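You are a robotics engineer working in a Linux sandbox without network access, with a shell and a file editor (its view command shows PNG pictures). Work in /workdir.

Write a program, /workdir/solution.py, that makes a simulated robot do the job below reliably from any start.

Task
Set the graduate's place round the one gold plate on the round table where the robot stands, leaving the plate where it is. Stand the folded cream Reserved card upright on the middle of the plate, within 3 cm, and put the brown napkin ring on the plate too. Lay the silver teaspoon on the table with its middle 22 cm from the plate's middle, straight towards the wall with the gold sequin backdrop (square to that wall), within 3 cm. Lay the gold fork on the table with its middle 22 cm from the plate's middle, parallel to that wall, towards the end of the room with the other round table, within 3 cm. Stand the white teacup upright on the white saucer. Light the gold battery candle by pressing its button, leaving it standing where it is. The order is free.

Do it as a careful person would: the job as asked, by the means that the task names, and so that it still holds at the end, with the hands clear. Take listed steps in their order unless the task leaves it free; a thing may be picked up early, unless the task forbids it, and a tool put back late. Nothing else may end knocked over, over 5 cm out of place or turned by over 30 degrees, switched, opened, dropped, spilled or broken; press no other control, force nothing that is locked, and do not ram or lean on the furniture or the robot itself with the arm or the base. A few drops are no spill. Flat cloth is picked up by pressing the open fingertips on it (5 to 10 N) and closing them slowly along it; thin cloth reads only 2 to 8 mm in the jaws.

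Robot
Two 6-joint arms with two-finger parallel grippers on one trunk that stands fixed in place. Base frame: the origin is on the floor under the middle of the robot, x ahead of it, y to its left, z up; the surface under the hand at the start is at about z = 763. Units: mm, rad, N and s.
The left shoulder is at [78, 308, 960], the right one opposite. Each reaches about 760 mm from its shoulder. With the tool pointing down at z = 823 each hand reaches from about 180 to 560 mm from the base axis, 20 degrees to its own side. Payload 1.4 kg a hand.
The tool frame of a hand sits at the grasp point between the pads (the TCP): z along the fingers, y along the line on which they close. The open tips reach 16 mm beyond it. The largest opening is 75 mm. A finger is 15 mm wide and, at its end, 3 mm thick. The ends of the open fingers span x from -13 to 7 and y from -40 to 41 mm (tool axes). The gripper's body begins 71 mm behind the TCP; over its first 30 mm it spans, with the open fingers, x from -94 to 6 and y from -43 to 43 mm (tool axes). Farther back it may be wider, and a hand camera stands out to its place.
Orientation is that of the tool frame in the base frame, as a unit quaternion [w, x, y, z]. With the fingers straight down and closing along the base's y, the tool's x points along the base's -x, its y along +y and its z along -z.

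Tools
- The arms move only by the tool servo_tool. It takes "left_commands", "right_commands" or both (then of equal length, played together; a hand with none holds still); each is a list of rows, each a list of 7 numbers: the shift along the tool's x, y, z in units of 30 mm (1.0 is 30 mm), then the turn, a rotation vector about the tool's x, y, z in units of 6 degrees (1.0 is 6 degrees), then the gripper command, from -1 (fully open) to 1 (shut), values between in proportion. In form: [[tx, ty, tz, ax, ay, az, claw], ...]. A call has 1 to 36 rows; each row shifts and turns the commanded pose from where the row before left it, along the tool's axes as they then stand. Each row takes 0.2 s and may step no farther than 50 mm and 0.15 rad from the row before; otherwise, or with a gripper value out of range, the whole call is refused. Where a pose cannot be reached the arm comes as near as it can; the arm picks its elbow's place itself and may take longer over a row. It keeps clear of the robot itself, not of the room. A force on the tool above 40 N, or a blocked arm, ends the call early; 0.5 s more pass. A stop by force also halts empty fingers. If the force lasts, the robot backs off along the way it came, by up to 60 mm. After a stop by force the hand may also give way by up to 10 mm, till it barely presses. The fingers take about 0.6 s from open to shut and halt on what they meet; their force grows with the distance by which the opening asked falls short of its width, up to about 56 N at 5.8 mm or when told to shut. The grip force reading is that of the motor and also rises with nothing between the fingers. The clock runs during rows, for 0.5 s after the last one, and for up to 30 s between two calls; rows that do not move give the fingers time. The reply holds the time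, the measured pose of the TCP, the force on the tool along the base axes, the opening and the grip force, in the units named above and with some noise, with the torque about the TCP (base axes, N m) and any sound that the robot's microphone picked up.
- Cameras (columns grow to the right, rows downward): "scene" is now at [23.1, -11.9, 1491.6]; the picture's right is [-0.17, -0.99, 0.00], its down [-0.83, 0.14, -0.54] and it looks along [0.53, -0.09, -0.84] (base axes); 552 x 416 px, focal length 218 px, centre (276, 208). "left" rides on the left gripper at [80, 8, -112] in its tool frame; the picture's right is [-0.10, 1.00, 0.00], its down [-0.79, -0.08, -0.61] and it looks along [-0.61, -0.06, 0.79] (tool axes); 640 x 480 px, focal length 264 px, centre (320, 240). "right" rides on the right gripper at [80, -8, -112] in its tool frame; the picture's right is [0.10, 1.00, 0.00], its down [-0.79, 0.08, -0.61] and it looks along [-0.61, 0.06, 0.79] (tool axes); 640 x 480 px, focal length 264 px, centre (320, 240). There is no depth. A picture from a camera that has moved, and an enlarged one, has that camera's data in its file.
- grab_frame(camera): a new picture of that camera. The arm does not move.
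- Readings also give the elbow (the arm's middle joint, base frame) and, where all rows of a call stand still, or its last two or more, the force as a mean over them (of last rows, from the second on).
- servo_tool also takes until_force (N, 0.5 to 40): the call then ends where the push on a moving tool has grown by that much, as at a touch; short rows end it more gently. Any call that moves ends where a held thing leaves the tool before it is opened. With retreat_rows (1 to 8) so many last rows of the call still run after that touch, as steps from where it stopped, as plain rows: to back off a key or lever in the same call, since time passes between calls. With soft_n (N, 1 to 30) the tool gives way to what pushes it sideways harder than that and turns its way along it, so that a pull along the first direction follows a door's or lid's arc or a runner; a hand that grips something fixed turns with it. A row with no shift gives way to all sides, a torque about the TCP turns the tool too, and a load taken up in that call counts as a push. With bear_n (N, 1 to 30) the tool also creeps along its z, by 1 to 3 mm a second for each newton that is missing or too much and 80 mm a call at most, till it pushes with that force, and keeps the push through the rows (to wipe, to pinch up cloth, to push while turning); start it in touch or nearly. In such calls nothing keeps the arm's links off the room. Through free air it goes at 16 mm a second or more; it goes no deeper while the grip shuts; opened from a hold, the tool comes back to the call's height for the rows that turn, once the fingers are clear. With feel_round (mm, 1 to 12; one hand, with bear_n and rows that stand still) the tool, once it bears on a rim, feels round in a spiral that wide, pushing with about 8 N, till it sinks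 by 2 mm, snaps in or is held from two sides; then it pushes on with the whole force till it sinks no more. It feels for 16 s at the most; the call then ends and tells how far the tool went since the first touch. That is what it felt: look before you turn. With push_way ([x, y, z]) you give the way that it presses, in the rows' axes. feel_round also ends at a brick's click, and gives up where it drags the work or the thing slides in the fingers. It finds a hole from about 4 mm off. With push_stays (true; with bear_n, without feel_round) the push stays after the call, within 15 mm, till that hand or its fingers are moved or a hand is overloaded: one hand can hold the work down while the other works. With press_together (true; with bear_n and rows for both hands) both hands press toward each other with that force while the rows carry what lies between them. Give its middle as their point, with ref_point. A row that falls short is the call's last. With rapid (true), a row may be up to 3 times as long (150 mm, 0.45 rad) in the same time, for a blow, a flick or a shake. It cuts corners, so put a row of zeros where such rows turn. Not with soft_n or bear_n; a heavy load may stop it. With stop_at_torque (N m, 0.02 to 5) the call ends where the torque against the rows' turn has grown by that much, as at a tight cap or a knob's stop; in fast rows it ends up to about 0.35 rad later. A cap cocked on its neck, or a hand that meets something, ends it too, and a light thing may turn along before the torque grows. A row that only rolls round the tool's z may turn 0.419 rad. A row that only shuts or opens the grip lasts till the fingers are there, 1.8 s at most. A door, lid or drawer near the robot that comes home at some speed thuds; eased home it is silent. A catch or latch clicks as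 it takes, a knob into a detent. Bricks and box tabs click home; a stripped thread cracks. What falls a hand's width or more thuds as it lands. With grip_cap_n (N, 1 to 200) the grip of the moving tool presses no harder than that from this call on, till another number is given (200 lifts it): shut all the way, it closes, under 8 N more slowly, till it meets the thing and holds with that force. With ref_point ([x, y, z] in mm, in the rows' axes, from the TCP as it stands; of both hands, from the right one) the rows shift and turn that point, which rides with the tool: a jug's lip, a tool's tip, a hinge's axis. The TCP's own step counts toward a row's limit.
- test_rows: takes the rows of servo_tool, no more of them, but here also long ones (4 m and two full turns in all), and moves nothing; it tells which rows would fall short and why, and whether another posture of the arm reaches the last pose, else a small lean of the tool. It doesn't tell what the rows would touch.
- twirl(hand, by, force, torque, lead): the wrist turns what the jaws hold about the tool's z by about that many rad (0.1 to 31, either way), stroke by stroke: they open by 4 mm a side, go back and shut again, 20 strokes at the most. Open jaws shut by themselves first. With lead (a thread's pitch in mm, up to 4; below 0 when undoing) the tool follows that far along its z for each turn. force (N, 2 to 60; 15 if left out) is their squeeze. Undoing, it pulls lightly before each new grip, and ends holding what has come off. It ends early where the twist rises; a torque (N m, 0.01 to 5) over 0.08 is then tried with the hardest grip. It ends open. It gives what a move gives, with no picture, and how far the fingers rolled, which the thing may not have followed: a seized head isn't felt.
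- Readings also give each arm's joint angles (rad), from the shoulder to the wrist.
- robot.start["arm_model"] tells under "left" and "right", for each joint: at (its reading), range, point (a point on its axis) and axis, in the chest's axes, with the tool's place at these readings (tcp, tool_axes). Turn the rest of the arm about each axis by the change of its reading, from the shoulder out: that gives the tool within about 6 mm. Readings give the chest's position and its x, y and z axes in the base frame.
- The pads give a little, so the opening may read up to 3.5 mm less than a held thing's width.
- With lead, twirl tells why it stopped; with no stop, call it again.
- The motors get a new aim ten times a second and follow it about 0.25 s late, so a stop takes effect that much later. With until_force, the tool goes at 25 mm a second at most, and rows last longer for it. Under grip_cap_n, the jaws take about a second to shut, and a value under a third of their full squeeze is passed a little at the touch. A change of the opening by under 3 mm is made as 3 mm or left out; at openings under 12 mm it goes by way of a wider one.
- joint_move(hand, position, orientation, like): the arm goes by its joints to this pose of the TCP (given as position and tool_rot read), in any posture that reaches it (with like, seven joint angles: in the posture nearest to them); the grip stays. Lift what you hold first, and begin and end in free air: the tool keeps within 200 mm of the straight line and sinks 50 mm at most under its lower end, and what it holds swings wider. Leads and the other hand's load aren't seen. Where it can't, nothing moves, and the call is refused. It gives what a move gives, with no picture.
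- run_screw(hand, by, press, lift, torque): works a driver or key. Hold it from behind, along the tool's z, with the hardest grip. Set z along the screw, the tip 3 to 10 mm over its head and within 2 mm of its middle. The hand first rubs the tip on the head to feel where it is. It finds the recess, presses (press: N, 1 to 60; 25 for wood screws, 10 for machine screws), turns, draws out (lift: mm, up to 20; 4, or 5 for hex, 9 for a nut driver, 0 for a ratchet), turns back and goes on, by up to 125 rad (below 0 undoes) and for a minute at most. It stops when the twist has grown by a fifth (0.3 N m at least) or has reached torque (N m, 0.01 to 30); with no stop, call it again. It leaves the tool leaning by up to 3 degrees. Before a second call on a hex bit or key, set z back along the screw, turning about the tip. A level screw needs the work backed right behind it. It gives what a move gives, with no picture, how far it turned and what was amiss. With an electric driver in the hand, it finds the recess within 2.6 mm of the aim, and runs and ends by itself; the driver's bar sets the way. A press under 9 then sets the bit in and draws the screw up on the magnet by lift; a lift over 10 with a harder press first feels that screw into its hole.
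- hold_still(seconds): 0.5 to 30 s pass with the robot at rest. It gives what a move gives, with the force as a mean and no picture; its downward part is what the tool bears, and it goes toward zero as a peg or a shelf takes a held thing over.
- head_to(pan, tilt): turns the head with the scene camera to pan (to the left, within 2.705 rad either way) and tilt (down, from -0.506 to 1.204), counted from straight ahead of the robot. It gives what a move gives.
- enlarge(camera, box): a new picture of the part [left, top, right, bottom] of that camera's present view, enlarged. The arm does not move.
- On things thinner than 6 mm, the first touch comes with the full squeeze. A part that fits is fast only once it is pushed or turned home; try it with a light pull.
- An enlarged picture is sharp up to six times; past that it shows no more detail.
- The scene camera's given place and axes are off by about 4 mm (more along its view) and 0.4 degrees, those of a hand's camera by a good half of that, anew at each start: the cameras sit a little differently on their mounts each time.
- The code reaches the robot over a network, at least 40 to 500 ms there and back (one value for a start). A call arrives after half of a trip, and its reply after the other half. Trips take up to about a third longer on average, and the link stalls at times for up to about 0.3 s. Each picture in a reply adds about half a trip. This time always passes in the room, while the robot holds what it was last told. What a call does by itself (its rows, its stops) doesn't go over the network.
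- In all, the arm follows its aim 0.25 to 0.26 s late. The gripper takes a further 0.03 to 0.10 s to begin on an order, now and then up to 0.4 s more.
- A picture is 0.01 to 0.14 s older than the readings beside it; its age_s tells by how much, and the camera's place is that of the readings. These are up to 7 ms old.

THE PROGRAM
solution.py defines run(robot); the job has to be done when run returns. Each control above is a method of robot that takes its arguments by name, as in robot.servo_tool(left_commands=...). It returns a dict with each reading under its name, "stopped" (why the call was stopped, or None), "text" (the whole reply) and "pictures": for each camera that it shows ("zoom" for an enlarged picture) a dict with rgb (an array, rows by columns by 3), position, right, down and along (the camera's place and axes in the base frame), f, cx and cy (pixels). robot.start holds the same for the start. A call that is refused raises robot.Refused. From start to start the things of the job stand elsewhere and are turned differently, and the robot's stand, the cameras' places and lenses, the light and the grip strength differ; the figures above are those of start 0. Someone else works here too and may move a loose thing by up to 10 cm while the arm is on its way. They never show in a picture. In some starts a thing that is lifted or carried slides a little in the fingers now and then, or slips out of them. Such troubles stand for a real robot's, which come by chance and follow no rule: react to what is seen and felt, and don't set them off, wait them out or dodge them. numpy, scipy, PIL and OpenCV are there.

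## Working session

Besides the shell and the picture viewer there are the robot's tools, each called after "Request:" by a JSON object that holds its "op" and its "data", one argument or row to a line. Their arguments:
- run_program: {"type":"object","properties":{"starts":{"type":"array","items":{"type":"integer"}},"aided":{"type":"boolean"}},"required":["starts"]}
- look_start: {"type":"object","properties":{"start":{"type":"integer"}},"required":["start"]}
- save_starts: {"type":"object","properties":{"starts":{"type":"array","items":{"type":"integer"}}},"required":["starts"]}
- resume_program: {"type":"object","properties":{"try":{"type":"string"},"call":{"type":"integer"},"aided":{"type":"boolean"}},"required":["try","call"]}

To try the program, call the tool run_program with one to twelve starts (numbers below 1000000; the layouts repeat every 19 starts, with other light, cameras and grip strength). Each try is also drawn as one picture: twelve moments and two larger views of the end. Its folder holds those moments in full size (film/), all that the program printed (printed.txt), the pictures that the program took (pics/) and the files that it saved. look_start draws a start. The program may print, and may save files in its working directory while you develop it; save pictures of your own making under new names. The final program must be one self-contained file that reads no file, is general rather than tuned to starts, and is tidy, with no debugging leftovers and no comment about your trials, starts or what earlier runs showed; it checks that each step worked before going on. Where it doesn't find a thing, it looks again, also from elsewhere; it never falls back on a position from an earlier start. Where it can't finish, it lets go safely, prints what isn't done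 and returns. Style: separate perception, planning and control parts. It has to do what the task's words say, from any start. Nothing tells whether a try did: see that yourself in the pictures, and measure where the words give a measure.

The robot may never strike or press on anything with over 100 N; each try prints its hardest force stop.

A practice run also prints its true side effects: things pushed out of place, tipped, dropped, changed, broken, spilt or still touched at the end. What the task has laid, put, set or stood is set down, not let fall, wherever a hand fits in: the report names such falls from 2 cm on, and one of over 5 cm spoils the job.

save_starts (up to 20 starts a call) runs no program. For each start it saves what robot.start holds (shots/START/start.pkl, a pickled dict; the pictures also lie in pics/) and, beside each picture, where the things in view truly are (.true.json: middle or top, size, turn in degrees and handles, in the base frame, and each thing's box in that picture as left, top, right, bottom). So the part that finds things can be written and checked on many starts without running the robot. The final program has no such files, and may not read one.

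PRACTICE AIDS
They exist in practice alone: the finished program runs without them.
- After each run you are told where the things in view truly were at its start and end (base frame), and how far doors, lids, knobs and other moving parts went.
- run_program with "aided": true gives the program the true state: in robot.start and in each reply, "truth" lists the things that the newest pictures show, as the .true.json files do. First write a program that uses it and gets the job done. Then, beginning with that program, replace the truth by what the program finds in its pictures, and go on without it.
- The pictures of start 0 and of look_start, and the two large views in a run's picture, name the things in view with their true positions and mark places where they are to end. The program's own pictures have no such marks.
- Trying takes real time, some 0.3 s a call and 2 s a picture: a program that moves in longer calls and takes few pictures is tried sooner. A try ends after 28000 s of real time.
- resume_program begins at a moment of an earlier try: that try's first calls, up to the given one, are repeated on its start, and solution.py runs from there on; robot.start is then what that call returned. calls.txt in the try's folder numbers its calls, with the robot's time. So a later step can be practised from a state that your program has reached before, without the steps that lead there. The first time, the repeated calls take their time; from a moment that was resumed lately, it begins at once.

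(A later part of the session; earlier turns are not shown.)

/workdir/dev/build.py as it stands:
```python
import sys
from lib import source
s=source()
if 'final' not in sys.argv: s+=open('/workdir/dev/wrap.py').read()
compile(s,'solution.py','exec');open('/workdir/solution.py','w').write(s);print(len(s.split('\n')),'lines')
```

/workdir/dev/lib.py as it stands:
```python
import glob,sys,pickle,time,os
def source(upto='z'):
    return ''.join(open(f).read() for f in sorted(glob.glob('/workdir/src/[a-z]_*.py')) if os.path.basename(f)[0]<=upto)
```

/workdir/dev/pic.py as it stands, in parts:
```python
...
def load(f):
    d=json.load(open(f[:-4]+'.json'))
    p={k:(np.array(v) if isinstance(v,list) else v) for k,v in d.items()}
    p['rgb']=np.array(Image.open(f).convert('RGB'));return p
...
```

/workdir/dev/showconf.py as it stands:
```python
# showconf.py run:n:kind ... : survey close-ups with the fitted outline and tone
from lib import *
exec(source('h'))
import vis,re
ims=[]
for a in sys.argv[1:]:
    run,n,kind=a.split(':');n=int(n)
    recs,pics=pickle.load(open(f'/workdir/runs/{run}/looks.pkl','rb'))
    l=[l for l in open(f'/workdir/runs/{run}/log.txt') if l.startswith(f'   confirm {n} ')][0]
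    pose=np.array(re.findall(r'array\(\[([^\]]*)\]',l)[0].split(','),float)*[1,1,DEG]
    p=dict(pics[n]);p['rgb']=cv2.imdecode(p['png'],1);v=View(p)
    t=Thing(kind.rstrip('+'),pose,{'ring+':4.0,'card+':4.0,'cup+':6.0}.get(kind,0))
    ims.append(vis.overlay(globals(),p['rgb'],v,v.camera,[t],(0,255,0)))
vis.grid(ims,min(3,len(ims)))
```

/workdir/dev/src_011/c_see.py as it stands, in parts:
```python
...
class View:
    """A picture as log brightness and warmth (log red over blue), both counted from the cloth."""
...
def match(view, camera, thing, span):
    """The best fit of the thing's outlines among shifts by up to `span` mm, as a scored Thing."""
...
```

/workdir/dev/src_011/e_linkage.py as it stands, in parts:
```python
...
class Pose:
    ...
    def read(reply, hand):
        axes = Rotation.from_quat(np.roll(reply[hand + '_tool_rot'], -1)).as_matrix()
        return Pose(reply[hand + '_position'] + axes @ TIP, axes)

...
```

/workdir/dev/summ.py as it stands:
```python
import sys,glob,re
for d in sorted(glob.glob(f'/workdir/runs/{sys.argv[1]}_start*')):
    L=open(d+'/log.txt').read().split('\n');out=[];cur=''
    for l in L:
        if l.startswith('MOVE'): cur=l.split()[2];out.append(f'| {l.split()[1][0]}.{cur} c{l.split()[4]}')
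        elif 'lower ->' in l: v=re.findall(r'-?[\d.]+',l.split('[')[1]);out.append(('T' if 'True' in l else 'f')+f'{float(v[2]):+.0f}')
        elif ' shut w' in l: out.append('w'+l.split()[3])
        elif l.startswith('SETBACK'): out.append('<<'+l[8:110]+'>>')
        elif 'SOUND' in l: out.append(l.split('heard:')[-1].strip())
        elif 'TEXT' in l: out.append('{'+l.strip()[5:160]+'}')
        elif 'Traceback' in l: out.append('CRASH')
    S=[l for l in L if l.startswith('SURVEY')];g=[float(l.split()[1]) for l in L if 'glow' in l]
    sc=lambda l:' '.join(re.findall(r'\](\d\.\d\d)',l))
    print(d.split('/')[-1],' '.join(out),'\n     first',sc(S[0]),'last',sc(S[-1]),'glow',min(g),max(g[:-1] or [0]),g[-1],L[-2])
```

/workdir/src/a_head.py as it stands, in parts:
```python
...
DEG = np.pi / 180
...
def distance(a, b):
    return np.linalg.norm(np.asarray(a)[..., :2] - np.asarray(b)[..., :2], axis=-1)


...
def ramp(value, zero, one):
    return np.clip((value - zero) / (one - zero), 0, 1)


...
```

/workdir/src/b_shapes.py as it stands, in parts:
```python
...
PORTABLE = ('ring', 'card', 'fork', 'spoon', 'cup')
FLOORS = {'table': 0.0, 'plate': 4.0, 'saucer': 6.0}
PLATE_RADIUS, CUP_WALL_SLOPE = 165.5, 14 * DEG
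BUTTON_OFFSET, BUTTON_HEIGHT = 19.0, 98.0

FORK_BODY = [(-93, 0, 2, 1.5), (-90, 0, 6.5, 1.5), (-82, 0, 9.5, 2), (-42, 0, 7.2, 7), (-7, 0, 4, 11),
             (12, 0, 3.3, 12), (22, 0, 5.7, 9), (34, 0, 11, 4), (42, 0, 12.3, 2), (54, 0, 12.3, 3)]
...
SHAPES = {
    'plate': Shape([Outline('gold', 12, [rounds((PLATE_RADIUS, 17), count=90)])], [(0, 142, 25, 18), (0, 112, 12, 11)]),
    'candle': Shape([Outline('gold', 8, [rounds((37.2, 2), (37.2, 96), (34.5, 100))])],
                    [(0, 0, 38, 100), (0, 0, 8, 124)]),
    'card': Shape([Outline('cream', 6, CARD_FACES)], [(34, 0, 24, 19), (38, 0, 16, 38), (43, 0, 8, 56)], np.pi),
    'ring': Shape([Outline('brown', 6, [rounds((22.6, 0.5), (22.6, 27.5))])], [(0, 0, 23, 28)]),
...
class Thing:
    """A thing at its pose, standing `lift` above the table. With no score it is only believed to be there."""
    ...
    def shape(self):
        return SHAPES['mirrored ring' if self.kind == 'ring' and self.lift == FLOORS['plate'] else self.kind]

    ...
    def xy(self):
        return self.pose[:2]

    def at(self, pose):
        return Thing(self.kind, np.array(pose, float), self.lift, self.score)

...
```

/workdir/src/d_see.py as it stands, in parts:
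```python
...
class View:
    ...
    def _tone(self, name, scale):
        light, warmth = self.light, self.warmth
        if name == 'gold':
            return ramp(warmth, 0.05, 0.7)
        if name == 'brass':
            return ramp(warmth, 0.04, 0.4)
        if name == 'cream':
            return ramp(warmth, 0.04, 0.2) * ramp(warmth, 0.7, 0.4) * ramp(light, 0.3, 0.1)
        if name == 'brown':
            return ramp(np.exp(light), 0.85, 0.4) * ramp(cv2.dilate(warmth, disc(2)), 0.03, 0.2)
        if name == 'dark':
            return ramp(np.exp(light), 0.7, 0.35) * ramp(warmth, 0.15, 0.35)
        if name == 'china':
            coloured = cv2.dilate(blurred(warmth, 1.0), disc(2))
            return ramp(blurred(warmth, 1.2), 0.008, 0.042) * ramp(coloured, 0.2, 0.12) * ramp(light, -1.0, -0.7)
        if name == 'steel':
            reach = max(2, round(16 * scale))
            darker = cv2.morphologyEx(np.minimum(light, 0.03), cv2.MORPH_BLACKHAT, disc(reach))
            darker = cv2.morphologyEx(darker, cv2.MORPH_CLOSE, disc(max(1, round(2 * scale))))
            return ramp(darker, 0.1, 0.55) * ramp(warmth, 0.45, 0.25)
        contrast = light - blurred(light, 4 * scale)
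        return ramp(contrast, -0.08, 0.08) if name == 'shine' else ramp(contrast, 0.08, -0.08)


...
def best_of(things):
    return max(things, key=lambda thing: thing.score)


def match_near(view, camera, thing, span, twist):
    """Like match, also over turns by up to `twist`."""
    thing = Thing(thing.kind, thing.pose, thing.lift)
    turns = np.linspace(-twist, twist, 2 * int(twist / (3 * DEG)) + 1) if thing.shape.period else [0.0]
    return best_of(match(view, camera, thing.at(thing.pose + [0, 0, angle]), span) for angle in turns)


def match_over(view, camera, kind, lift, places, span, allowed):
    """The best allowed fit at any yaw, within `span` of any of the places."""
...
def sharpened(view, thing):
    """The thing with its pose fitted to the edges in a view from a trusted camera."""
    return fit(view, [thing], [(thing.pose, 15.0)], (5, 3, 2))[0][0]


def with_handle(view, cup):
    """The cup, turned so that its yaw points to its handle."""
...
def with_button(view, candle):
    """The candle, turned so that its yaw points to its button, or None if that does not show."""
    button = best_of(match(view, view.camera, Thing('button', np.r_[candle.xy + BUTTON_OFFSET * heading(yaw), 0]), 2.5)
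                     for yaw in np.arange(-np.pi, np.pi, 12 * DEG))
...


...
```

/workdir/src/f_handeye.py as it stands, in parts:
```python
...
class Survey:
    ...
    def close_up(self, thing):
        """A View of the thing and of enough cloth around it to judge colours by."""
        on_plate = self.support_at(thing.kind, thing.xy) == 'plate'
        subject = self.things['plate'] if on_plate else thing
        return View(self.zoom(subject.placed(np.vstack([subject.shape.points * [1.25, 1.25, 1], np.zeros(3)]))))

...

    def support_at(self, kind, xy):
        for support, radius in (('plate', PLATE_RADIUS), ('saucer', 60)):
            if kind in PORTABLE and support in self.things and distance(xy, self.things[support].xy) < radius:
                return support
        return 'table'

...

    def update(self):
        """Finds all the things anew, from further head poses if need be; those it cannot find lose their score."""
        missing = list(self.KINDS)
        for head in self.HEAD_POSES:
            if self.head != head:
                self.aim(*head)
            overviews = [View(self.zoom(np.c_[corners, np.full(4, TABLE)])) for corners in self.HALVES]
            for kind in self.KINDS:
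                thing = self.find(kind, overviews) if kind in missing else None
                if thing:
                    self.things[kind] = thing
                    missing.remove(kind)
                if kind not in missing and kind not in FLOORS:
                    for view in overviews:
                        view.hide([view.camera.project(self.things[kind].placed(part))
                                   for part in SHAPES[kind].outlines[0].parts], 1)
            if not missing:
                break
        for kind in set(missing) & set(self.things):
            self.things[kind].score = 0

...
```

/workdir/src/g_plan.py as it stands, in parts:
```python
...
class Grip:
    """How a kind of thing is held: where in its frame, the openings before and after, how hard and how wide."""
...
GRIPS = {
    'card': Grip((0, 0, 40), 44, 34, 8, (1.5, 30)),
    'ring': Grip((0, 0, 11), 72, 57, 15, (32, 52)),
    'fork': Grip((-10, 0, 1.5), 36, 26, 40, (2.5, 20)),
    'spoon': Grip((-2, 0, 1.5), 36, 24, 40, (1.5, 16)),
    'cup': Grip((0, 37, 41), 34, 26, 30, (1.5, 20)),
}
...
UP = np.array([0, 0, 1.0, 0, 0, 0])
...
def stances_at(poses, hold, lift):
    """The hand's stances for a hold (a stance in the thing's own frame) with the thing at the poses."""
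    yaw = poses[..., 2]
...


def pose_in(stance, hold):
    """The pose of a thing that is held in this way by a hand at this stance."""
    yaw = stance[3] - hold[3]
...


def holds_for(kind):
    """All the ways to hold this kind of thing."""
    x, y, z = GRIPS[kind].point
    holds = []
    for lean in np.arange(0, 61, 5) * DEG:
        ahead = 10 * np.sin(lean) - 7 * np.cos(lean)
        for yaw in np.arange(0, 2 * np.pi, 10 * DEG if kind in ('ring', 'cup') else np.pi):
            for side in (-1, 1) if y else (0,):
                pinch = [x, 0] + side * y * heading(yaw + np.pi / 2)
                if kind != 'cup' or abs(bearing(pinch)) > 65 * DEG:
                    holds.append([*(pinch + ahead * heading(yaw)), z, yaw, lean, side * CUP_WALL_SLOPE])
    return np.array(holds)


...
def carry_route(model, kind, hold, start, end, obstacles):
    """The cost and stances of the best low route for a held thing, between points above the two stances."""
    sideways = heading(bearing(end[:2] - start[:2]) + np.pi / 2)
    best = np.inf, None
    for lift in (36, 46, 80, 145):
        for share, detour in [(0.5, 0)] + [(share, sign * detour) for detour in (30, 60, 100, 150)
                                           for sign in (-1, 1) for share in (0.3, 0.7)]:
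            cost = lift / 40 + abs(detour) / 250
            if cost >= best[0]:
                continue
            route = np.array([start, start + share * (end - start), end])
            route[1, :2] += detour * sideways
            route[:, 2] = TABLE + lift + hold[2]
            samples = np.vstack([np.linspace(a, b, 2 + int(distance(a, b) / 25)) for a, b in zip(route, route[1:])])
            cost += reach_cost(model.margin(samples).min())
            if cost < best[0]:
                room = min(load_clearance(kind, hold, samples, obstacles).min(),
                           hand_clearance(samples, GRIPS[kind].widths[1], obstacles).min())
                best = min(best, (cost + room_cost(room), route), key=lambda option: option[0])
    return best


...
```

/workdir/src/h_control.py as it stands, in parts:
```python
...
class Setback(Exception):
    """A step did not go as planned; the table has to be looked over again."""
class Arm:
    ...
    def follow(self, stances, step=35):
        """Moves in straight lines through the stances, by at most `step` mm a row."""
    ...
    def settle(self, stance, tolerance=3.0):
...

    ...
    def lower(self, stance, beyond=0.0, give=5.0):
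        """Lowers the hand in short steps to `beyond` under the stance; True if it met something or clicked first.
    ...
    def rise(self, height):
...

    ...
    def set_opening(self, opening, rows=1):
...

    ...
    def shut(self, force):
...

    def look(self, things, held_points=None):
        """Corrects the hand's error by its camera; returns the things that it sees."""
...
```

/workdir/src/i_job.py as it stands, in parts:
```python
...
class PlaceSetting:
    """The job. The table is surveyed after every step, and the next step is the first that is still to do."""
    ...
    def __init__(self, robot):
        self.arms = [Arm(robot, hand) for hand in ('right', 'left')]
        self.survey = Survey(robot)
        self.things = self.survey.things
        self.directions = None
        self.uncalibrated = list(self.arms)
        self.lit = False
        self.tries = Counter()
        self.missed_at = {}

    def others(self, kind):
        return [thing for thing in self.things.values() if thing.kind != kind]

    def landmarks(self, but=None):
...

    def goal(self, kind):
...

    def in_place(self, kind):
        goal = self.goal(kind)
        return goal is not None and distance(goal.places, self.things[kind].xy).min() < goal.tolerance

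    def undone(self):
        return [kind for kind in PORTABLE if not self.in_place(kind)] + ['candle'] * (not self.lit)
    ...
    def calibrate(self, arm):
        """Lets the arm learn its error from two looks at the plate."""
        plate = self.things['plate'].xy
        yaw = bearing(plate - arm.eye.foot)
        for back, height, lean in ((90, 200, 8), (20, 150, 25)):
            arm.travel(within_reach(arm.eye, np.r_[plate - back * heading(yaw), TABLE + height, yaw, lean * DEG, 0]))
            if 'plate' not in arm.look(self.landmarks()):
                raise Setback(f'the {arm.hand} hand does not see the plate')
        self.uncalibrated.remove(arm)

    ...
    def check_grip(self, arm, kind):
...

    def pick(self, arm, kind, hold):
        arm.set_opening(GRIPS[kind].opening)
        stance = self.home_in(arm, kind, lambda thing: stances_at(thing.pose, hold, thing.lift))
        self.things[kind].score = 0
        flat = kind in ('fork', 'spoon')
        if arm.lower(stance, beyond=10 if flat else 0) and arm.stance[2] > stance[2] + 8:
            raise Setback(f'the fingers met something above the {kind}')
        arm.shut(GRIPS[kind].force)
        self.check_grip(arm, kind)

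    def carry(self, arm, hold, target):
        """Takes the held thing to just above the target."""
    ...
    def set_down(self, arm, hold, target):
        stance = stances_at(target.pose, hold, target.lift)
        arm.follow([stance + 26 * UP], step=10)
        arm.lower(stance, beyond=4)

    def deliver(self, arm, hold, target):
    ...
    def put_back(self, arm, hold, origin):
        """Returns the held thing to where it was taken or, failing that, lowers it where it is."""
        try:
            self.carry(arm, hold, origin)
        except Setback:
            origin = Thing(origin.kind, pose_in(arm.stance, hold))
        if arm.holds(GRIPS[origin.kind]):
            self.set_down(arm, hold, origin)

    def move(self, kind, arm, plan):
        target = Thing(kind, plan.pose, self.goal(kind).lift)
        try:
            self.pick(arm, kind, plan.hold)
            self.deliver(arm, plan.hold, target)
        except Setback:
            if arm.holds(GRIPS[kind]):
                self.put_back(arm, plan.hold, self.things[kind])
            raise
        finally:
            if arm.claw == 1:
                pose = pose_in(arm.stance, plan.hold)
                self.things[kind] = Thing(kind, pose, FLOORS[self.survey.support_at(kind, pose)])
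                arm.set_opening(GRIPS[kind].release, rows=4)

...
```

View /workdir/dev/s.png

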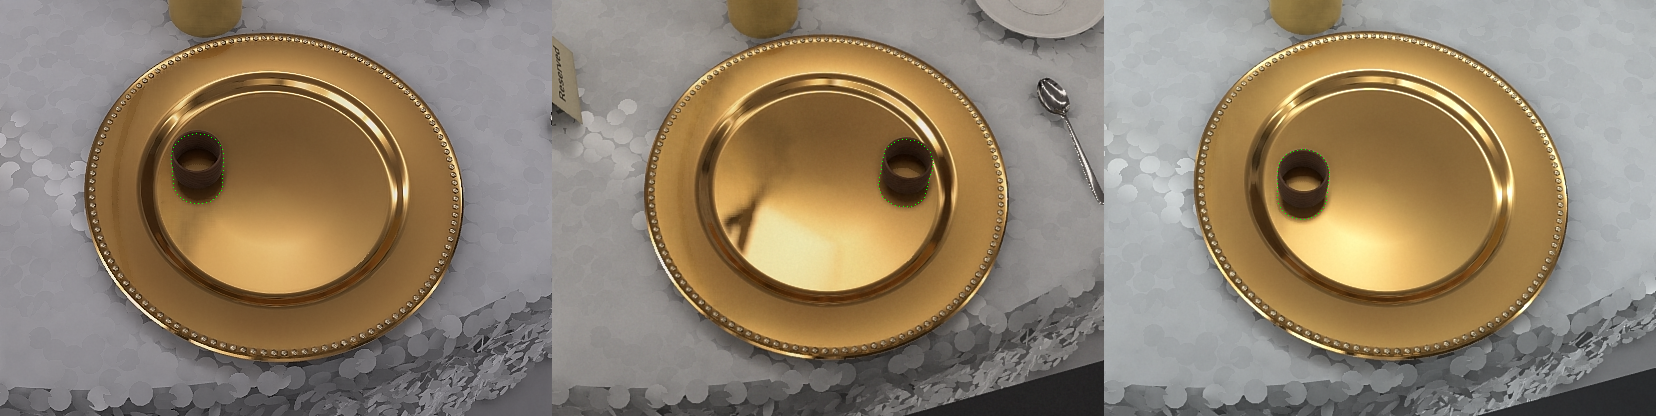

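```bash
cd /workdir/dev; cat > t_dark.py <<'EOF'
from lib import *
exec(source('h'))
import re
np.set_printoptions(precision=2,suppress=True,linewidth=200)
old=View._tone
def mk(f):
    def t(s,name,scale): return f(s,scale) if name=='dark' else old(s,name,scale)
    return t
def bh(s,scale,a,b):
    k=np.ones((2*int(30*scale)+1,)*2,np.uint8)
    return ramp(cv2.morphologyEx(np.minimum(s.light,-0.1),cv2.MORPH_BLACKHAT,k),a,b)*ramp(s.warmth,0.15,0.35)
V={'old':old,'abs':mk(lambda s,sc:ramp(np.exp(s.light),0.5,0.25)*ramp(s.warmth,0.15,0.35)),'bh':mk(lambda s,sc:bh(s,sc,0.2,0.7)),'bh2':mk(lambda s,sc:bh(s,sc,0.3,0.9))}
R={k:[] for k in V}
for d in sorted(glob.glob('/workdir/runs/01[12]_*')):
    L=open(d+'/log.txt').read().split('\n');recs,pics=pickle.load(open(d+'/looks.pkl','rb'))
    l=[l for l in L if re.match(r'   confirm \d+ ring',l) and 'array' in l][-1];n=int(l.split()[1])
    pose=np.array(re.findall(r'array\(\[([^\]]*)\]',l)[0].split(','),float)*[1,1,DEG]
    l=[l for l in L if re.match(r'   confirm \d+ plate',l)][0];plate=np.array(re.findall(r'array\(\[([^\]]*)\]',l)[0].split(','),float)[:2]
    p=dict(pics[n]);p['rgb']=cv2.imdecode(p['png'],1)
    for k,f in V.items():
        View._tone=f;v=View(p);t=Thing('ring',pose,4.0);a=match(v,v.camera,t,10)
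        fs=[match(v,v.camera,Thing('ring',np.r_[plate+[x,y],0],4.0),12) for x in range(-140,141,20) for y in range(-140,141,20) if np.hypot(x,y)<150]
        R[k].append((a.score,distance(a.xy,pose),max(f.score for f in fs if distance(f.xy,pose)>45)))
for k,r in R.items(): print(k,*np.array(r).T,sep='\n  ')
EOF
python3 t_dark.py
```

```text
old
  [0.86 0.77 0.81 0.71 0.85 0.74 0.73 0.8  0.8  0.86 0.8  0.85 0.82 0.51 0.82 0.63]
  [0.   0.98 0.   0.   0.   0.   1.02 0.98 0.   0.   0.   1.02 0.98 1.04 0.98 1.04]
  [0.17 0.2  0.2  0.18 0.18 0.19 0.18 0.19 0.19 0.19 0.18 0.18 0.2  0.2  0.16 0.21]
abs
  [0.8  0.66 0.7  0.78 0.79 0.73 0.74 0.78 0.71 0.75 0.81 0.82 0.73 0.76 0.78 0.71]
  [0.   0.98 0.   0.   0.   0.   1.34 1.31 0.98 0.92 0.   1.02 0.98 3.13 0.98 1.04]
  [0.18 0.13 0.13 0.14 0.18 0.14 0.18 0.14 0.12 0.17 0.18 0.19 0.13 0.16 0.11 0.15]
bh
  [0.86 0.79 0.84 0.85 0.86 0.86 0.76 0.81 0.81 0.88 0.85 0.84 0.84 0.79 0.81 0.68]
  [0.   0.98 0.   0.   0.   0.   1.02 0.98 0.   0.   0.   1.02 0.98 2.08 0.98 0.92]
  [0.19 0.24 0.23 0.21 0.2  0.22 0.2  0.21 0.22 0.23 0.2  0.18 0.23 0.23 0.19 0.25]
bh2
  [0.86 0.76 0.8  0.85 0.85 0.8  0.78 0.82 0.8  0.86 0.84 0.86 0.82 0.78 0.82 0.73]
  [0.   0.98 0.   0.   0.   0.   1.02 0.98 0.98 0.   0.   1.02 0.98 2.08 0.98 1.44]
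  [0.17 0.2  0.2  0.17 0.18 0.18 0.18 0.19 0.2  0.19 0.18 0.18 0.2  0.2  0.15 0.22]
```

```bash
cd /workdir/src; cat > ../dev/ed.py <<'EOF'
def sub(fn,a,b):
    fn='/workdir/src/'+fn;s=open(fn).read();assert s.count(a)==1,(fn,a,s.count(a));open(fn,'w').write(s.replace(a,b))
def between(fn,a,z,b):
    fn='/workdir/src/'+fn;s=open(fn).read();assert s.count(a)==1,(fn,a,s.count(a));i=s.index(a);j=s.index(z,i);open(fn,'w').write(s[:i]+b+s[j:])
EOF
cd ../dev; python3 - <<'EOF'
from ed import *
sub('b_shapes.py',"165.5, 14 * DEG","165.5, 7 * DEG")
sub('g_plan.py',"side * CUP_WALL_SLOPE]","-side * CUP_WALL_SLOPE]")
sub('g_plan.py',"Grip((0, 37, 41), 34, 26,","Grip((0, 40, 41), 36, 28,")
sub('g_plan.py',"15, (32, 52))","15, (22, 56))")
sub('d_see.py',"""            return ramp(np.exp(light), 0.7, 0.35) * ramp(warmth, 0.15, 0.35)
""","""            square = np.ones((2 * int(30 * scale) + 1,) * 2, np.uint8)
            darker = cv2.morphologyEx(np.minimum(light, -0.1), cv2.MORPH_BLACKHAT, square)
            return ramp(darker, 0.3, 0.9) * ramp(warmth, 0.15, 0.35)
""")
sub('b_shapes.py',"self.kind == 'ring' and self.lift == FLOORS['plate'] else","self.kind == 'ring' and self.lift else")
sub('b_shapes.py',"'saucer': 6.0}\n","""'saucer': 6.0}
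# How high a thing stands on a dish, by its distance from the dish's middle.
DISH_PROFILES = {'plate': ((90, 115, 140, 162, 180), (FLOORS['plate'], 11, 15, 15, 0)),
                 'saucer': ((14, 55, 70, 90), (FLOORS['saucer'], 15, 14, 0))}
""")
sub('f_handeye.py',"""        on_plate = self.support_at(thing.kind, thing.xy) == 'plate'
""","""        on_plate = thing.lift and 'plate' in self.things and distance(thing.xy, self.things['plate'].xy) < PLATE_RADIUS
""")
between('f_handeye.py',"    def support_at(","    def update(",'''    def standing_at(self, kind, pose):
        """A thing at this pose, on whatever lies under it."""
        lifts = [np.interp(distance(pose, self.things[dish].xy), *profile)
                 for dish, profile in DISH_PROFILES.items() if kind in PORTABLE and dish in self.things]
        return Thing(kind, pose, max(lifts, default=0.0))

    def confirmed(self, candidate):
        """The candidate as a close-up shows it, or None if that does not bear it out."""
        kind = candidate.kind
        candidate = self.standing_at(kind, candidate.pose)
        view = self.close_up(candidate)
        thing = best_of(match_near(view, view.camera, candidate.at(candidate.pose + [0, 0, flip]), 16, 9 * DEG)
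                        for flip in ((0, np.pi) if candidate.shape.period > np.pi else (0,)))
        if thing.score < thing.shape.least_score:
            return None
        thing = sharpened(view, thing)
        if kind == 'cup':
            return thing.at([*thing.xy, candidate.pose[2]]) if thing.lift else with_handle(view, thing)
        return with_button(view, thing) if kind == 'candle' else thing

    def find(self, kind, overviews):
        """The thing, looked for where it is expected and then all over the table, or None."""
        known, least, refuted = self.things.get(kind), SHAPES[kind].least_score, []
        near = [best_of(match_near(view, view.camera, known, 40, 21 * DEG) for view in overviews)] if known else []
        if known and known.score and near[0].score > 0.5 * least and distance(near[0].xy, known.xy) < 5:
            return known

        def allowed(thing):
            return (thing.xy[0] > 200 and distance(abs(thing.xy), (60, 300)) < 820
                    and all(distance(thing.xy, other.xy) > 25 for other in refuted))

        areas = [(0.0, self.PLACES, 70)]
        if kind == 'ring' and 'plate' in self.things:
            areas.append((FLOORS['plate'], [self.things['plate'].xy], 150))
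        for _ in range(4):
            candidates = list(filter(allowed, near))
            if not candidates or candidates[0].score < 0.8 * least:
                candidates += [match_over(view, view.camera, kind, lift, places, span, allowed)
                               for view in overviews for lift, places, span in areas]
            candidate = best_of(candidates)
            if candidate.score < 0.4 * least:
                return None
            thing = self.confirmed(candidate)
            if thing:
                return thing
            refuted.append(candidate)
        return None

''')
sub('g_plan.py',"""    for lift in (36, 46, 80, 145):""","""    for lift in (26, 38, 60, 145):""")
sub('g_plan.py',"cost = lift / 40 + abs","cost = lift / 20 + abs")
sub('i_job.py',"""            if 'plate' not in arm.look(self.landmarks()):
                raise Setback(f'the {arm.hand} hand does not see the plate')
""","""            seen = arm.look(self.landmarks())
        if 'plate' not in seen:
            raise Setback(f'the {arm.hand} hand does not see the plate')
""")
sub('i_job.py',"""        self.missed_at = {}
""","""        self.missed_at = {}
        self.not_set_down = set()
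""")
sub('i_job.py',"""        goal = self.goal(kind)
        return goal is not None and distance""","""        goal = self.goal(kind)
        if goal is None or kind in self.not_set_down:
            return False
        return distance""")
sub('i_job.py',"""        arm.shut(GRIPS[kind].force)
        self.check_grip(arm, kind)
""","""        arm.shut(GRIPS[kind].force)
        self.check_grip(arm, kind)
        self.not_set_down.add(kind)
""")
sub('i_job.py',"""        arm.follow([stance + 26 * UP], step=10)
        arm.lower(stance, beyond=4)
""","""        arm.follow([stance + 22 * UP], step=10)
        self.check_grip(arm, target.kind)
        arm.lower(stance, beyond=5)
        self.not_set_down.discard(target.kind)
""")
sub('i_job.py',"""                pose = pose_in(arm.stance, plan.hold)
                self.things[kind] = Thing(kind, pose, FLOORS[self.survey.support_at(kind, pose)])
""","""                self.things[kind] = self.survey.standing_at(kind, pose_in(arm.stance, plan.hold))
""")
sub('i_job.py',"origin = Thing(origin.kind, pose_in(arm.stance, hold))","origin = self.survey.standing_at(origin.kind, pose_in(arm.stance, hold))")
s=open('build.py').read().replace("compile(","if 'drop' in sys.argv: s+=open('/workdir/dev/drop.py').read()\ncompile(");open('build.py','w').write(s)
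EOF
cat > drop.py <<'EOF'

# ---------------- dev fault injection: let go over the dish's rim on the first carry
_carry = PlaceSetting.carry; _rng = np.random.default_rng()
def _carryf(s, arm, hold, target):
    kind = target.kind
    if s.tries[kind] > 1 or kind not in ('ring', 'card', 'cup'): return _carry(s, arm, hold, target)
    dish = s.things['saucer' if kind == 'cup' else 'plate']; r = _rng.uniform(25, 90) if kind == 'cup' else _rng.uniform(100, 185)
    route = carry_route(arm.eye, kind, hold, arm.stance, stances_at(target.pose, hold, target.lift), s.others(kind))[1]
    arm.follow(route[:1], step=10); arm.settle(route[0], tolerance=6)
    pts = np.vstack([np.linspace(a, b, 80) for a, b in zip(route, route[1:])])
    i = next(i for i, p in enumerate(pts) if distance(pose_in(p, hold), dish.xy) < r)
    arm.follow([route[1]] * (i > 80) + [pts[i]], step=20)
    arm.set_opening(min(75, GRIPS[kind].opening + 10)); arm.rise(30); arm.shut(10)
    raise Setback(f'test drop at r {r:.0f}')
PlaceSetting.carry = _carryf
EOF
python3 build.py drop; python3 t_plan.py 0 3 13 17 2>&1 | cut -c1-150
```

```text
1554 lines
== 0
   ring L cost 4.1 [760. 261.  -3.  55.] [ 381. -152.  -10.] margin 0.17 0.46 room 12 7 route 3.6 lift 38 [536. 238.] 0.3s
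   card L cost 0.6 [585. 103.   0.  30.] [ 430. -105.  -40.] margin 0.30 0.35 room 59 25 route 2.2 lift 38 [508.  -1.] 0.2s
   fork L cost 0.5 [467. 232.   0.  30.] [578.  57. -40.] margin 0.34 0.29 room 58 24 route 1.3 lift 26 [523. 144.] 0.0s
   spoon R cost 0.2 [ 392. -424.    0.   20.] [ 582. -263.   20.] margin 0.32 0.30 room 48 22 route 1.4 lift 26 [ 429. -353.] 0.0s
   cup R cost 0.3 [ 477. -607.  -44.   30.] [ 620. -414.  -40.] margin 0.43 0.29 room 92 28 route 2.4 lift 38 [ 549. -511.] 0.4s
   button [(np.float64(inf), array([-90.,  15.])), (np.float64(0.5), array([30., 50.]))]
== 3
   ring L cost 1.7 [643. 156. -26.  35.] [ 415. -132.    0.] margin 0.26 0.27 room 26 7 route 2.4 lift 38 [598.  51.] 0.4s
   card R cost 0.5 [458.  53.   0.  25.] [ 359. -176.  -40.] margin 0.28 0.31 room 52 26 route 3.3 lift 60 [409. -61.] 0.3s
   fork L cost 0.4 [520. 222.   0.  25.] [506. -15. -30.] margin 0.48 0.31 room 61 22 route 1.3 lift 26 [513. 103.] 0.0s
   spoon R cost 2.1 [ 299. -460.    0.   10.] [ 511. -337.   40.] margin 0.28 0.38 room 28 4 route 1.7 lift 26 [ 347. -397.] 0.1s
   cup R cost 0.0 [ 421. -602.  -89.   15.] [ 528. -415.  -90.] margin 0.42 0.38 room 98 29 route 2.4 lift 38 [ 474. -508.] 0.2s
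   button [(np.float64(inf), array([-90.,  15.])), (np.float64(0.5), array([-30.,  50.]))]
== 13
   ring L cost 2.4 [675.  82. -22.  50.] [ 453. -167.    0.] margin 0.30 0.23 room 26 7 route 4.1 lift 38 [496. 107.] 0.4s
   card R cost 0.7 [564.   0.   0.  35.] [ 396. -212.  -40.] margin 0.25 0.30 room 63 26 route 3.5 lift 60 [ 480. -106.] 0.3s
   fork L cost 0.6 [467. 235.   0.  35.] [544. -50. -40.] margin 0.30 0.29 room 54 24 route 1.3 lift 26 [505.  92.] 0.0s
   spoon R cost 0.1 [ 376. -453.    0.   15.] [ 546. -370.   20.] margin 0.35 0.33 room 44 23 route 1.3 lift 26 [ 461. -411.] 0.0s
   cup R cost 0.6 [ 525. -626.   -1.   50.] [ 677. -509.    0.] margin 0.48 0.30 room 54 28 route 2.4 lift 38 [ 601. -568.] 0.4s
   button [(np.float64(inf), array([-90.,  15.])), (np.float64(0.5), array([-30.,  50.]))]
== 17
   ring L cost 1.6 [691. 159.  -2.  45.] [452. -96.  10.] margin 0.25 0.32 room 38 10 route 3.1 lift 38 [414.  83.] 0.3s
   card L cost 0.5 [532.  46.   0.  25.] [ 395. -139.  -50.] margin 0.30 0.26 room 41 26 route 3.4 lift 60 [463. -47.] 0.2s
   fork L cost 0.4 [421. 233.   0.  25.] [541.  21. -30.] margin 0.30 0.27 room 61 22 route 1.3 lift 26 [481. 127.] 0.0s
   spoon R cost 1.0 [ 376. -382.    0.   15.] [ 546. -299.   20.] margin 0.31 0.35 room 44 12 route 1.9 lift 38 [ 461. -340.] 0.1s
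   cup R cost 0.0 [ 412. -516.   26.   15.] [ 567. -364.   30.] margin 0.44 0.30 room 98 29 route 2.4 lift 38 [ 490. -440.] 0.2s
   button [(np.float64(inf), array([-90.,  15.])), (np.float64(0.5), array([-30.,  50.]))]
```

```bash
cd /workdir/dev; python3 - <<'EOF'
from ed import *
sub('g_plan.py',"for lift in (26, 38, 60, 145):","for lift, risk in ((26, 0), (38, 0.6), (60, 4), (145, 8)):")
sub('g_plan.py',"cost = lift / 20 + abs","cost = risk + abs")
EOF
python3 build.py drop; python3 t_plan.py 3 13 17 2>&1 | grep card | cut -c1-150
```

```text
1554 lines
   card R cost 0.5 [458.  53.   0.  25.] [ 359. -176.  -40.] margin 0.28 0.31 room 52 26 route 2.0 lift 38 [251. -48.] 0.3s
   card R cost 0.7 [564.   0.   0.  35.] [ 396. -212.  -40.] margin 0.25 0.30 room 63 26 route 3.3 lift 38 [ 480. -106.] 0.3s
   card L cost 0.5 [532.  46.   0.  25.] [ 395. -139.  -50.] margin 0.30 0.26 room 41 26 route 2.7 lift 38 [315.   5.] 0.2s
```

Request:
{"op": "run_program", "data": {
  "starts": [36,37,38,39,40,41]
}}

```text
start 36: the program ran to its end; ended at 444 s after 347 calls; force stops 0; side effects: none; picture: runs/013_start36/film.png
truly, at the start (base frame, mm): table card middle [534.0, 46.0, 791.0], turned 0.0 degrees; charger top [396.0, -141.0, 767.0], turned -135.0 degrees; teaspoon middle [382.0, -382.0, 770.0], turned 0.0 degrees; front round table top [990.0, -141.0, 763.0], turned -135.0 degrees; fork middle [433.0, 233.0, 771.0], turned 0.0 degrees; napkin ring middle [689.0, 159.0, 777.0], turned -122.0 degrees; teacup middle [420.0, -551.0, 794.0], turned -174.0 degrees; gold candle button middle [596.0, -134.0, 858.0], slid to -0.0 (shut 0.0, open 2.0); charger plate middle [396.0, -141.0, 772.0], turned -135.0 degrees; battery candle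 middle [615.0, -134.0, 825.0], turned -90.0 degrees; saucer middle [591.0, -397.0, 773.0], turned -38.0 degrees
truly, at the end (base frame, mm): table card middle [395.0, -141.0, 795.0], turned -9.0 degrees; teaspoon middle [552.0, -296.0, 770.0], turned 20.0 degrees; front round table top [990.0, -141.0, 763.0], turned -135.0 degrees; fork middle [552.0, 14.0, 771.0], turned -30.0 degrees; napkin ring middle [390.0, -205.0, 781.0], turned -175.0 degrees; teacup middle [585.0, -398.0, 800.0], turned -162.0 degrees; saucer top [591.0, -398.0, 769.0], turned -38.0 degrees; gold candle button middle [596.0, -134.0, 858.0], slid to -0.0 (shut 0.0, open 2.0)
truly, parts that move: gold candle button slides from 0 (shut) to 2 (open) mm: -0 at the start, -0 to 1.3 on the way, -0 at the end
Setback: test drop at r 113.
Setback: test drop at r 114.
Setback: the card is not where it was.
Setback: test drop at r 50.
The place is set.

start 37: the program ran to its end; ended at 518 s after 339 calls; force stops 0; side effects: none; picture: runs/013_start37/film.png
truly, at the start (base frame, mm): table card middle [554.0, 72.0, 791.0], turned 0.0 degrees; charger top [396.0, -141.0, 767.0], turned -135.0 degrees; teaspoon middle [369.0, -468.0, 770.0], turned 0.0 degrees; front round table top [990.0, -141.0, 763.0], turned -135.0 degrees; fork middle [437.0, 253.0, 771.0], turned 0.0 degrees; napkin ring middle [626.0, 146.0, 777.0], turned -62.0 degrees; teacup middle [472.0, -614.0, 794.0], turned -126.0 degrees; gold candle button middle [596.0, -134.0, 858.0], slid to -0.0 (shut 0.0, open 2.0); charger plate middle [396.0, -141.0, 772.0], turned -135.0 degrees; battery candle middle [615.0, -134.0, 825.0], turned -90.0 degrees; saucer middle [622.0, -481.0, 773.0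], turned 34.0 degrees
truly, at the end (base frame, mm): table card middle [395.0, -141.0, 795.0], turned -19.0 degrees; teaspoon middle [550.0, -297.0, 770.0], turned 18.0 degrees; front round table top [990.0, -141.0, 763.0], turned -135.0 degrees; fork middle [556.0, 11.0, 771.0], turned -30.0 degrees; napkin ring middle [364.0, -203.0, 781.0], turned -79.0 degrees; teacup middle [609.0, -491.0, 800.0], turned -137.0 degrees; saucer top [622.0, -481.0, 769.0], turned 33.0 degrees; gold candle button middle [596.0, -134.0, 858.0], slid to -0.0 (shut 0.0, open 2.0)
truly, parts that move: gold candle button slides from 0 (shut) to 2 (open) mm: -0 at the start, -0 to 2 on the way, -0 at the end
Setback: test drop at r 134.
Setback: the ring is not where it was.
Setback: test drop at r 157.
Setback: test drop at r 47.
Setback: the cup is not where it was.
The place is set.

start 38: the program ran to its end; ended at 488 s after 429 calls; force stops 0; side effects: teacup tipped; teacup was let fall 3 cm into its place; picture: runs/013_start38/film.png
truly, at the start (base frame, mm): table card middle [586.0, 103.0, 791.0], turned 0.0 degrees; charger top [431.0, -106.0, 767.0], turned -135.0 degrees; teaspoon middle [397.0, -424.0, 770.0], turned 0.0 degrees; front round table top [1025.0, -106.0, 763.0], turned -135.0 degrees; fork middle [478.0, 232.0, 771.0], turned 0.0 degrees; napkin ring middle [756.0, 261.0, 777.0], turned -44.0 degrees; teacup middle [495.0, -572.0, 794.0], turned 146.0 degrees; gold candle button middle [632.0, -99.0, 858.0], slid to -0.0 (shut 0.0, open 2.0); charger plate middle [431.0, -106.0, 772.0], turned -135.0 degrees; battery candle middle [651.0, -99.0, 825.0], turned -90.0 degrees; saucer middle [647.0, -384.0, 773.0],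 turned 137.0 degrees
truly, at the end (base frame, mm): table card middle [424.0, -105.0, 795.0], turned -11.0 degrees; teaspoon middle [586.0, -260.0, 770.0], turned 20.0 degrees; front round table top [1025.0, -106.0, 763.0], turned -135.0 degrees; fork middle [592.0, 45.0, 771.0], turned -41.0 degrees; napkin ring middle [423.0, -167.0, 781.0], turned -85.0 degrees; teacup middle [622.0, -385.0, 800.0], turned 146.0 degrees; gold candle button middle [632.0, -99.0, 858.0], slid to -0.0 (shut 0.0, open 2.0)
truly, parts that move: gold candle button slides from 0 (shut) to 2 (open) mm: -0 at the start, -0 to 2 on the way, -0 at the end
Setback: test drop at r 116.
Setback: the ring is not where it was.
Setback: the ring is not where it was.
Setback: the ring is not where it was.
Setback: test drop at r 126.
Setback: test drop at r 58.
Not done: cup.

start 39: the program ran to its end; ended at 504 s after 365 calls; force stops 0; side effects: none; picture: runs/013_start39/film.png
truly, at the start (base frame, mm): table card middle [488.0, 45.0, 791.0], turned 0.0 degrees; charger top [361.0, -177.0, 767.0], turned -135.0 degrees; teaspoon middle [346.0, -417.0, 770.0], turned 0.0 degrees; front round table top [955.0, -177.0, 763.0], turned -135.0 degrees; fork middle [496.0, 252.0, 771.0], turned 0.0 degrees; napkin ring middle [633.0, 156.0, 777.0], turned -17.0 degrees; teacup middle [497.0, -646.0, 794.0], turned -62.0 degrees; gold candle button middle [561.0, -170.0, 858.0], slid to -0.0 (shut 0.0, open 2.0); charger plate middle [361.0, -177.0, 772.0], turned -135.0 degrees; battery candle middle [580.0, -170.0, 825.0], turned -90.0 degrees; saucer middle [590.0, -468.0, 773.0], turned -35.0 degrees
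truly, at the end (base frame, mm): table card middle [361.0, -178.0, 795.0], turned 11.0 degrees; charger top [361.0, -177.0, 767.0], turned -135.0 degrees; teaspoon middle [521.0, -331.0, 770.0], turned 19.0 degrees; front round table top [955.0, -177.0, 763.0], turned -135.0 degrees; fork middle [515.0, -21.0, 771.0], turned -30.0 degrees; napkin ring middle [351.0, -115.0, 781.0], turned -39.0 degrees; teacup middle [603.0, -472.0, 800.0], turned -46.0 degrees; saucer top [590.0, -468.0, 769.0], turned -35.0 degrees; gold candle button middle [561.0, -170.0, 858.0], slid to -0.0 (shut 0.0, open 2.0)
truly, parts that move: gold candle button slides from 0 (shut) to 2 (open) mm: -0 at the start, -0 to -0 on the way, -0 at the end
Setback: test drop at r 168.
Setback: the ring is not where it was.
Setback: test drop at r 116.
Setback: test drop at r 35.
The place is set.

start 40: the program ran to its end; ended at 678 s after 472 calls; force stops 0; side effects: teacup tipped; teacup was let fall 5 cm into its place; picture: runs/013_start40/film.png
truly, at the start (base frame, mm): table card middle [523.0, 56.0, 791.0], turned 0.0 degrees; charger top [396.0, -141.0, 767.0], turned -135.0 degrees; teaspoon middle [382.0, -382.0, 770.0], turned 0.0 degrees; front round table top [990.0, -141.0, 763.0], turned -135.0 degrees; fork middle [496.0, 278.0, 771.0], turned 0.0 degrees; napkin ring middle [612.0, 185.0, 777.0], turned 73.0 degrees; teacup middle [456.0, -602.0, 794.0], turned -116.0 degrees; charger plate middle [396.0, -141.0, 772.0], turned -135.0 degrees; saucer middle [614.0, -409.0, 773.0], turned -25.0 degrees; battery candle middle [615.0, -134.0, 825.0], turned -90.0 degrees
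truly, at the end (base frame, mm): table card middle [392.0, -141.0, 795.0], turned -9.0 degrees; charger top [396.0, -141.0, 767.0], turned -135.0 degrees; teaspoon middle [552.0, -297.0, 770.0], turned 19.0 degrees; front round table top [990.0, -141.0, 763.0], turned -135.0 degrees; fork middle [556.0, 11.0, 771.0], turned -31.0 degrees; napkin ring middle [409.0, -71.0, 781.0], turned 66.0 degrees; teacup middle [521.0, -495.0, 792.0], turned -91.0 degrees; saucer top [614.0, -408.0, 769.0], turned -25.0 degrees; gold candle button middle [598.0, -133.0, 858.0], slid to -0.0 (shut 0.0, open 2.0)
truly, parts that move: gold candle button slides from 0 (shut) to 2 (open) mm: -0 at the start, -0 to 0.7 on the way, -0 at the end
Setback: the ring is not where it was.
Setback: test drop at r 145.
Setback: test drop at r 58.
Setback: the cup is not where it was.
Setback: the cup is not in the grip.
Setback: the cup is not in the grip.
Setback: the cup is not in the grip.
Setback: the cup is not in the grip.
Not done: cup.

start 41: the program ran to its end; ended at 438 s after 301 calls; force stops 1, the hardest at 40 N; side effects: none; picture: runs/013_start41/film.png
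truly, at the start (base frame, mm): table card middle [460.0, 53.0, 791.0], turned 0.0 degrees; charger top [361.0, -177.0, 767.0], turned -135.0 degrees; teaspoon middle [306.0, -460.0, 770.0], turned 0.0 degrees; front round table top [955.0, -177.0, 763.0], turned -135.0 degrees; fork middle [532.0, 222.0, 771.0], turned 0.0 degrees; napkin ring middle [643.0, 156.0, 777.0], turned 4.0 degrees; teacup middle [465.0, -592.0, 794.0], turned 71.0 degrees; saucer top [568.0, -419.0, 769.0], turned 152.0 degrees; charger plate middle [361.0, -177.0, 772.0], turned -135.0 degrees; saucer middle [568.0, -419.0, 773.0], turned 152.0 degrees; battery candle middle [580.0, -170.0, 825.0], turned -90.0 degrees
truly, at the end (base frame, mm): table card middle [359.0, -175.0, 795.0], turned 10.0 degrees; charger top [361.0, -177.0, 767.0], turned -135.0 degrees; teaspoon middle [517.0, -331.0, 770.0], turned 37.0 degrees; front round table top [955.0, -177.0, 763.0], turned -135.0 degrees; fork middle [519.0, -24.0, 771.0], turned -31.0 degrees; napkin ring middle [350.0, -111.0, 781.0], turned -55.0 degrees; teacup middle [581.0, -400.0, 800.0], turned 60.0 degrees; saucer top [570.0, -417.0, 769.0], turned 151.0 degrees; gold candle button middle [561.0, -169.0, 858.0], slid to -0.0 (shut 0.0, open 2.0)
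truly, parts that move: gold candle button slides from 0 (shut) to 2 (open) mm: -0 at the start, -0 to 1.5 on the way, -0 at the end
Setback: the ring is not where it was.
Setback: the right arm was stopped: stopped in row 3 (right hand): the force on the tool passed its limit at 40 N (the readings are from after the stop); the commanded pose is now the measured one.
Setback: test drop at r 74.
The place is set.
```

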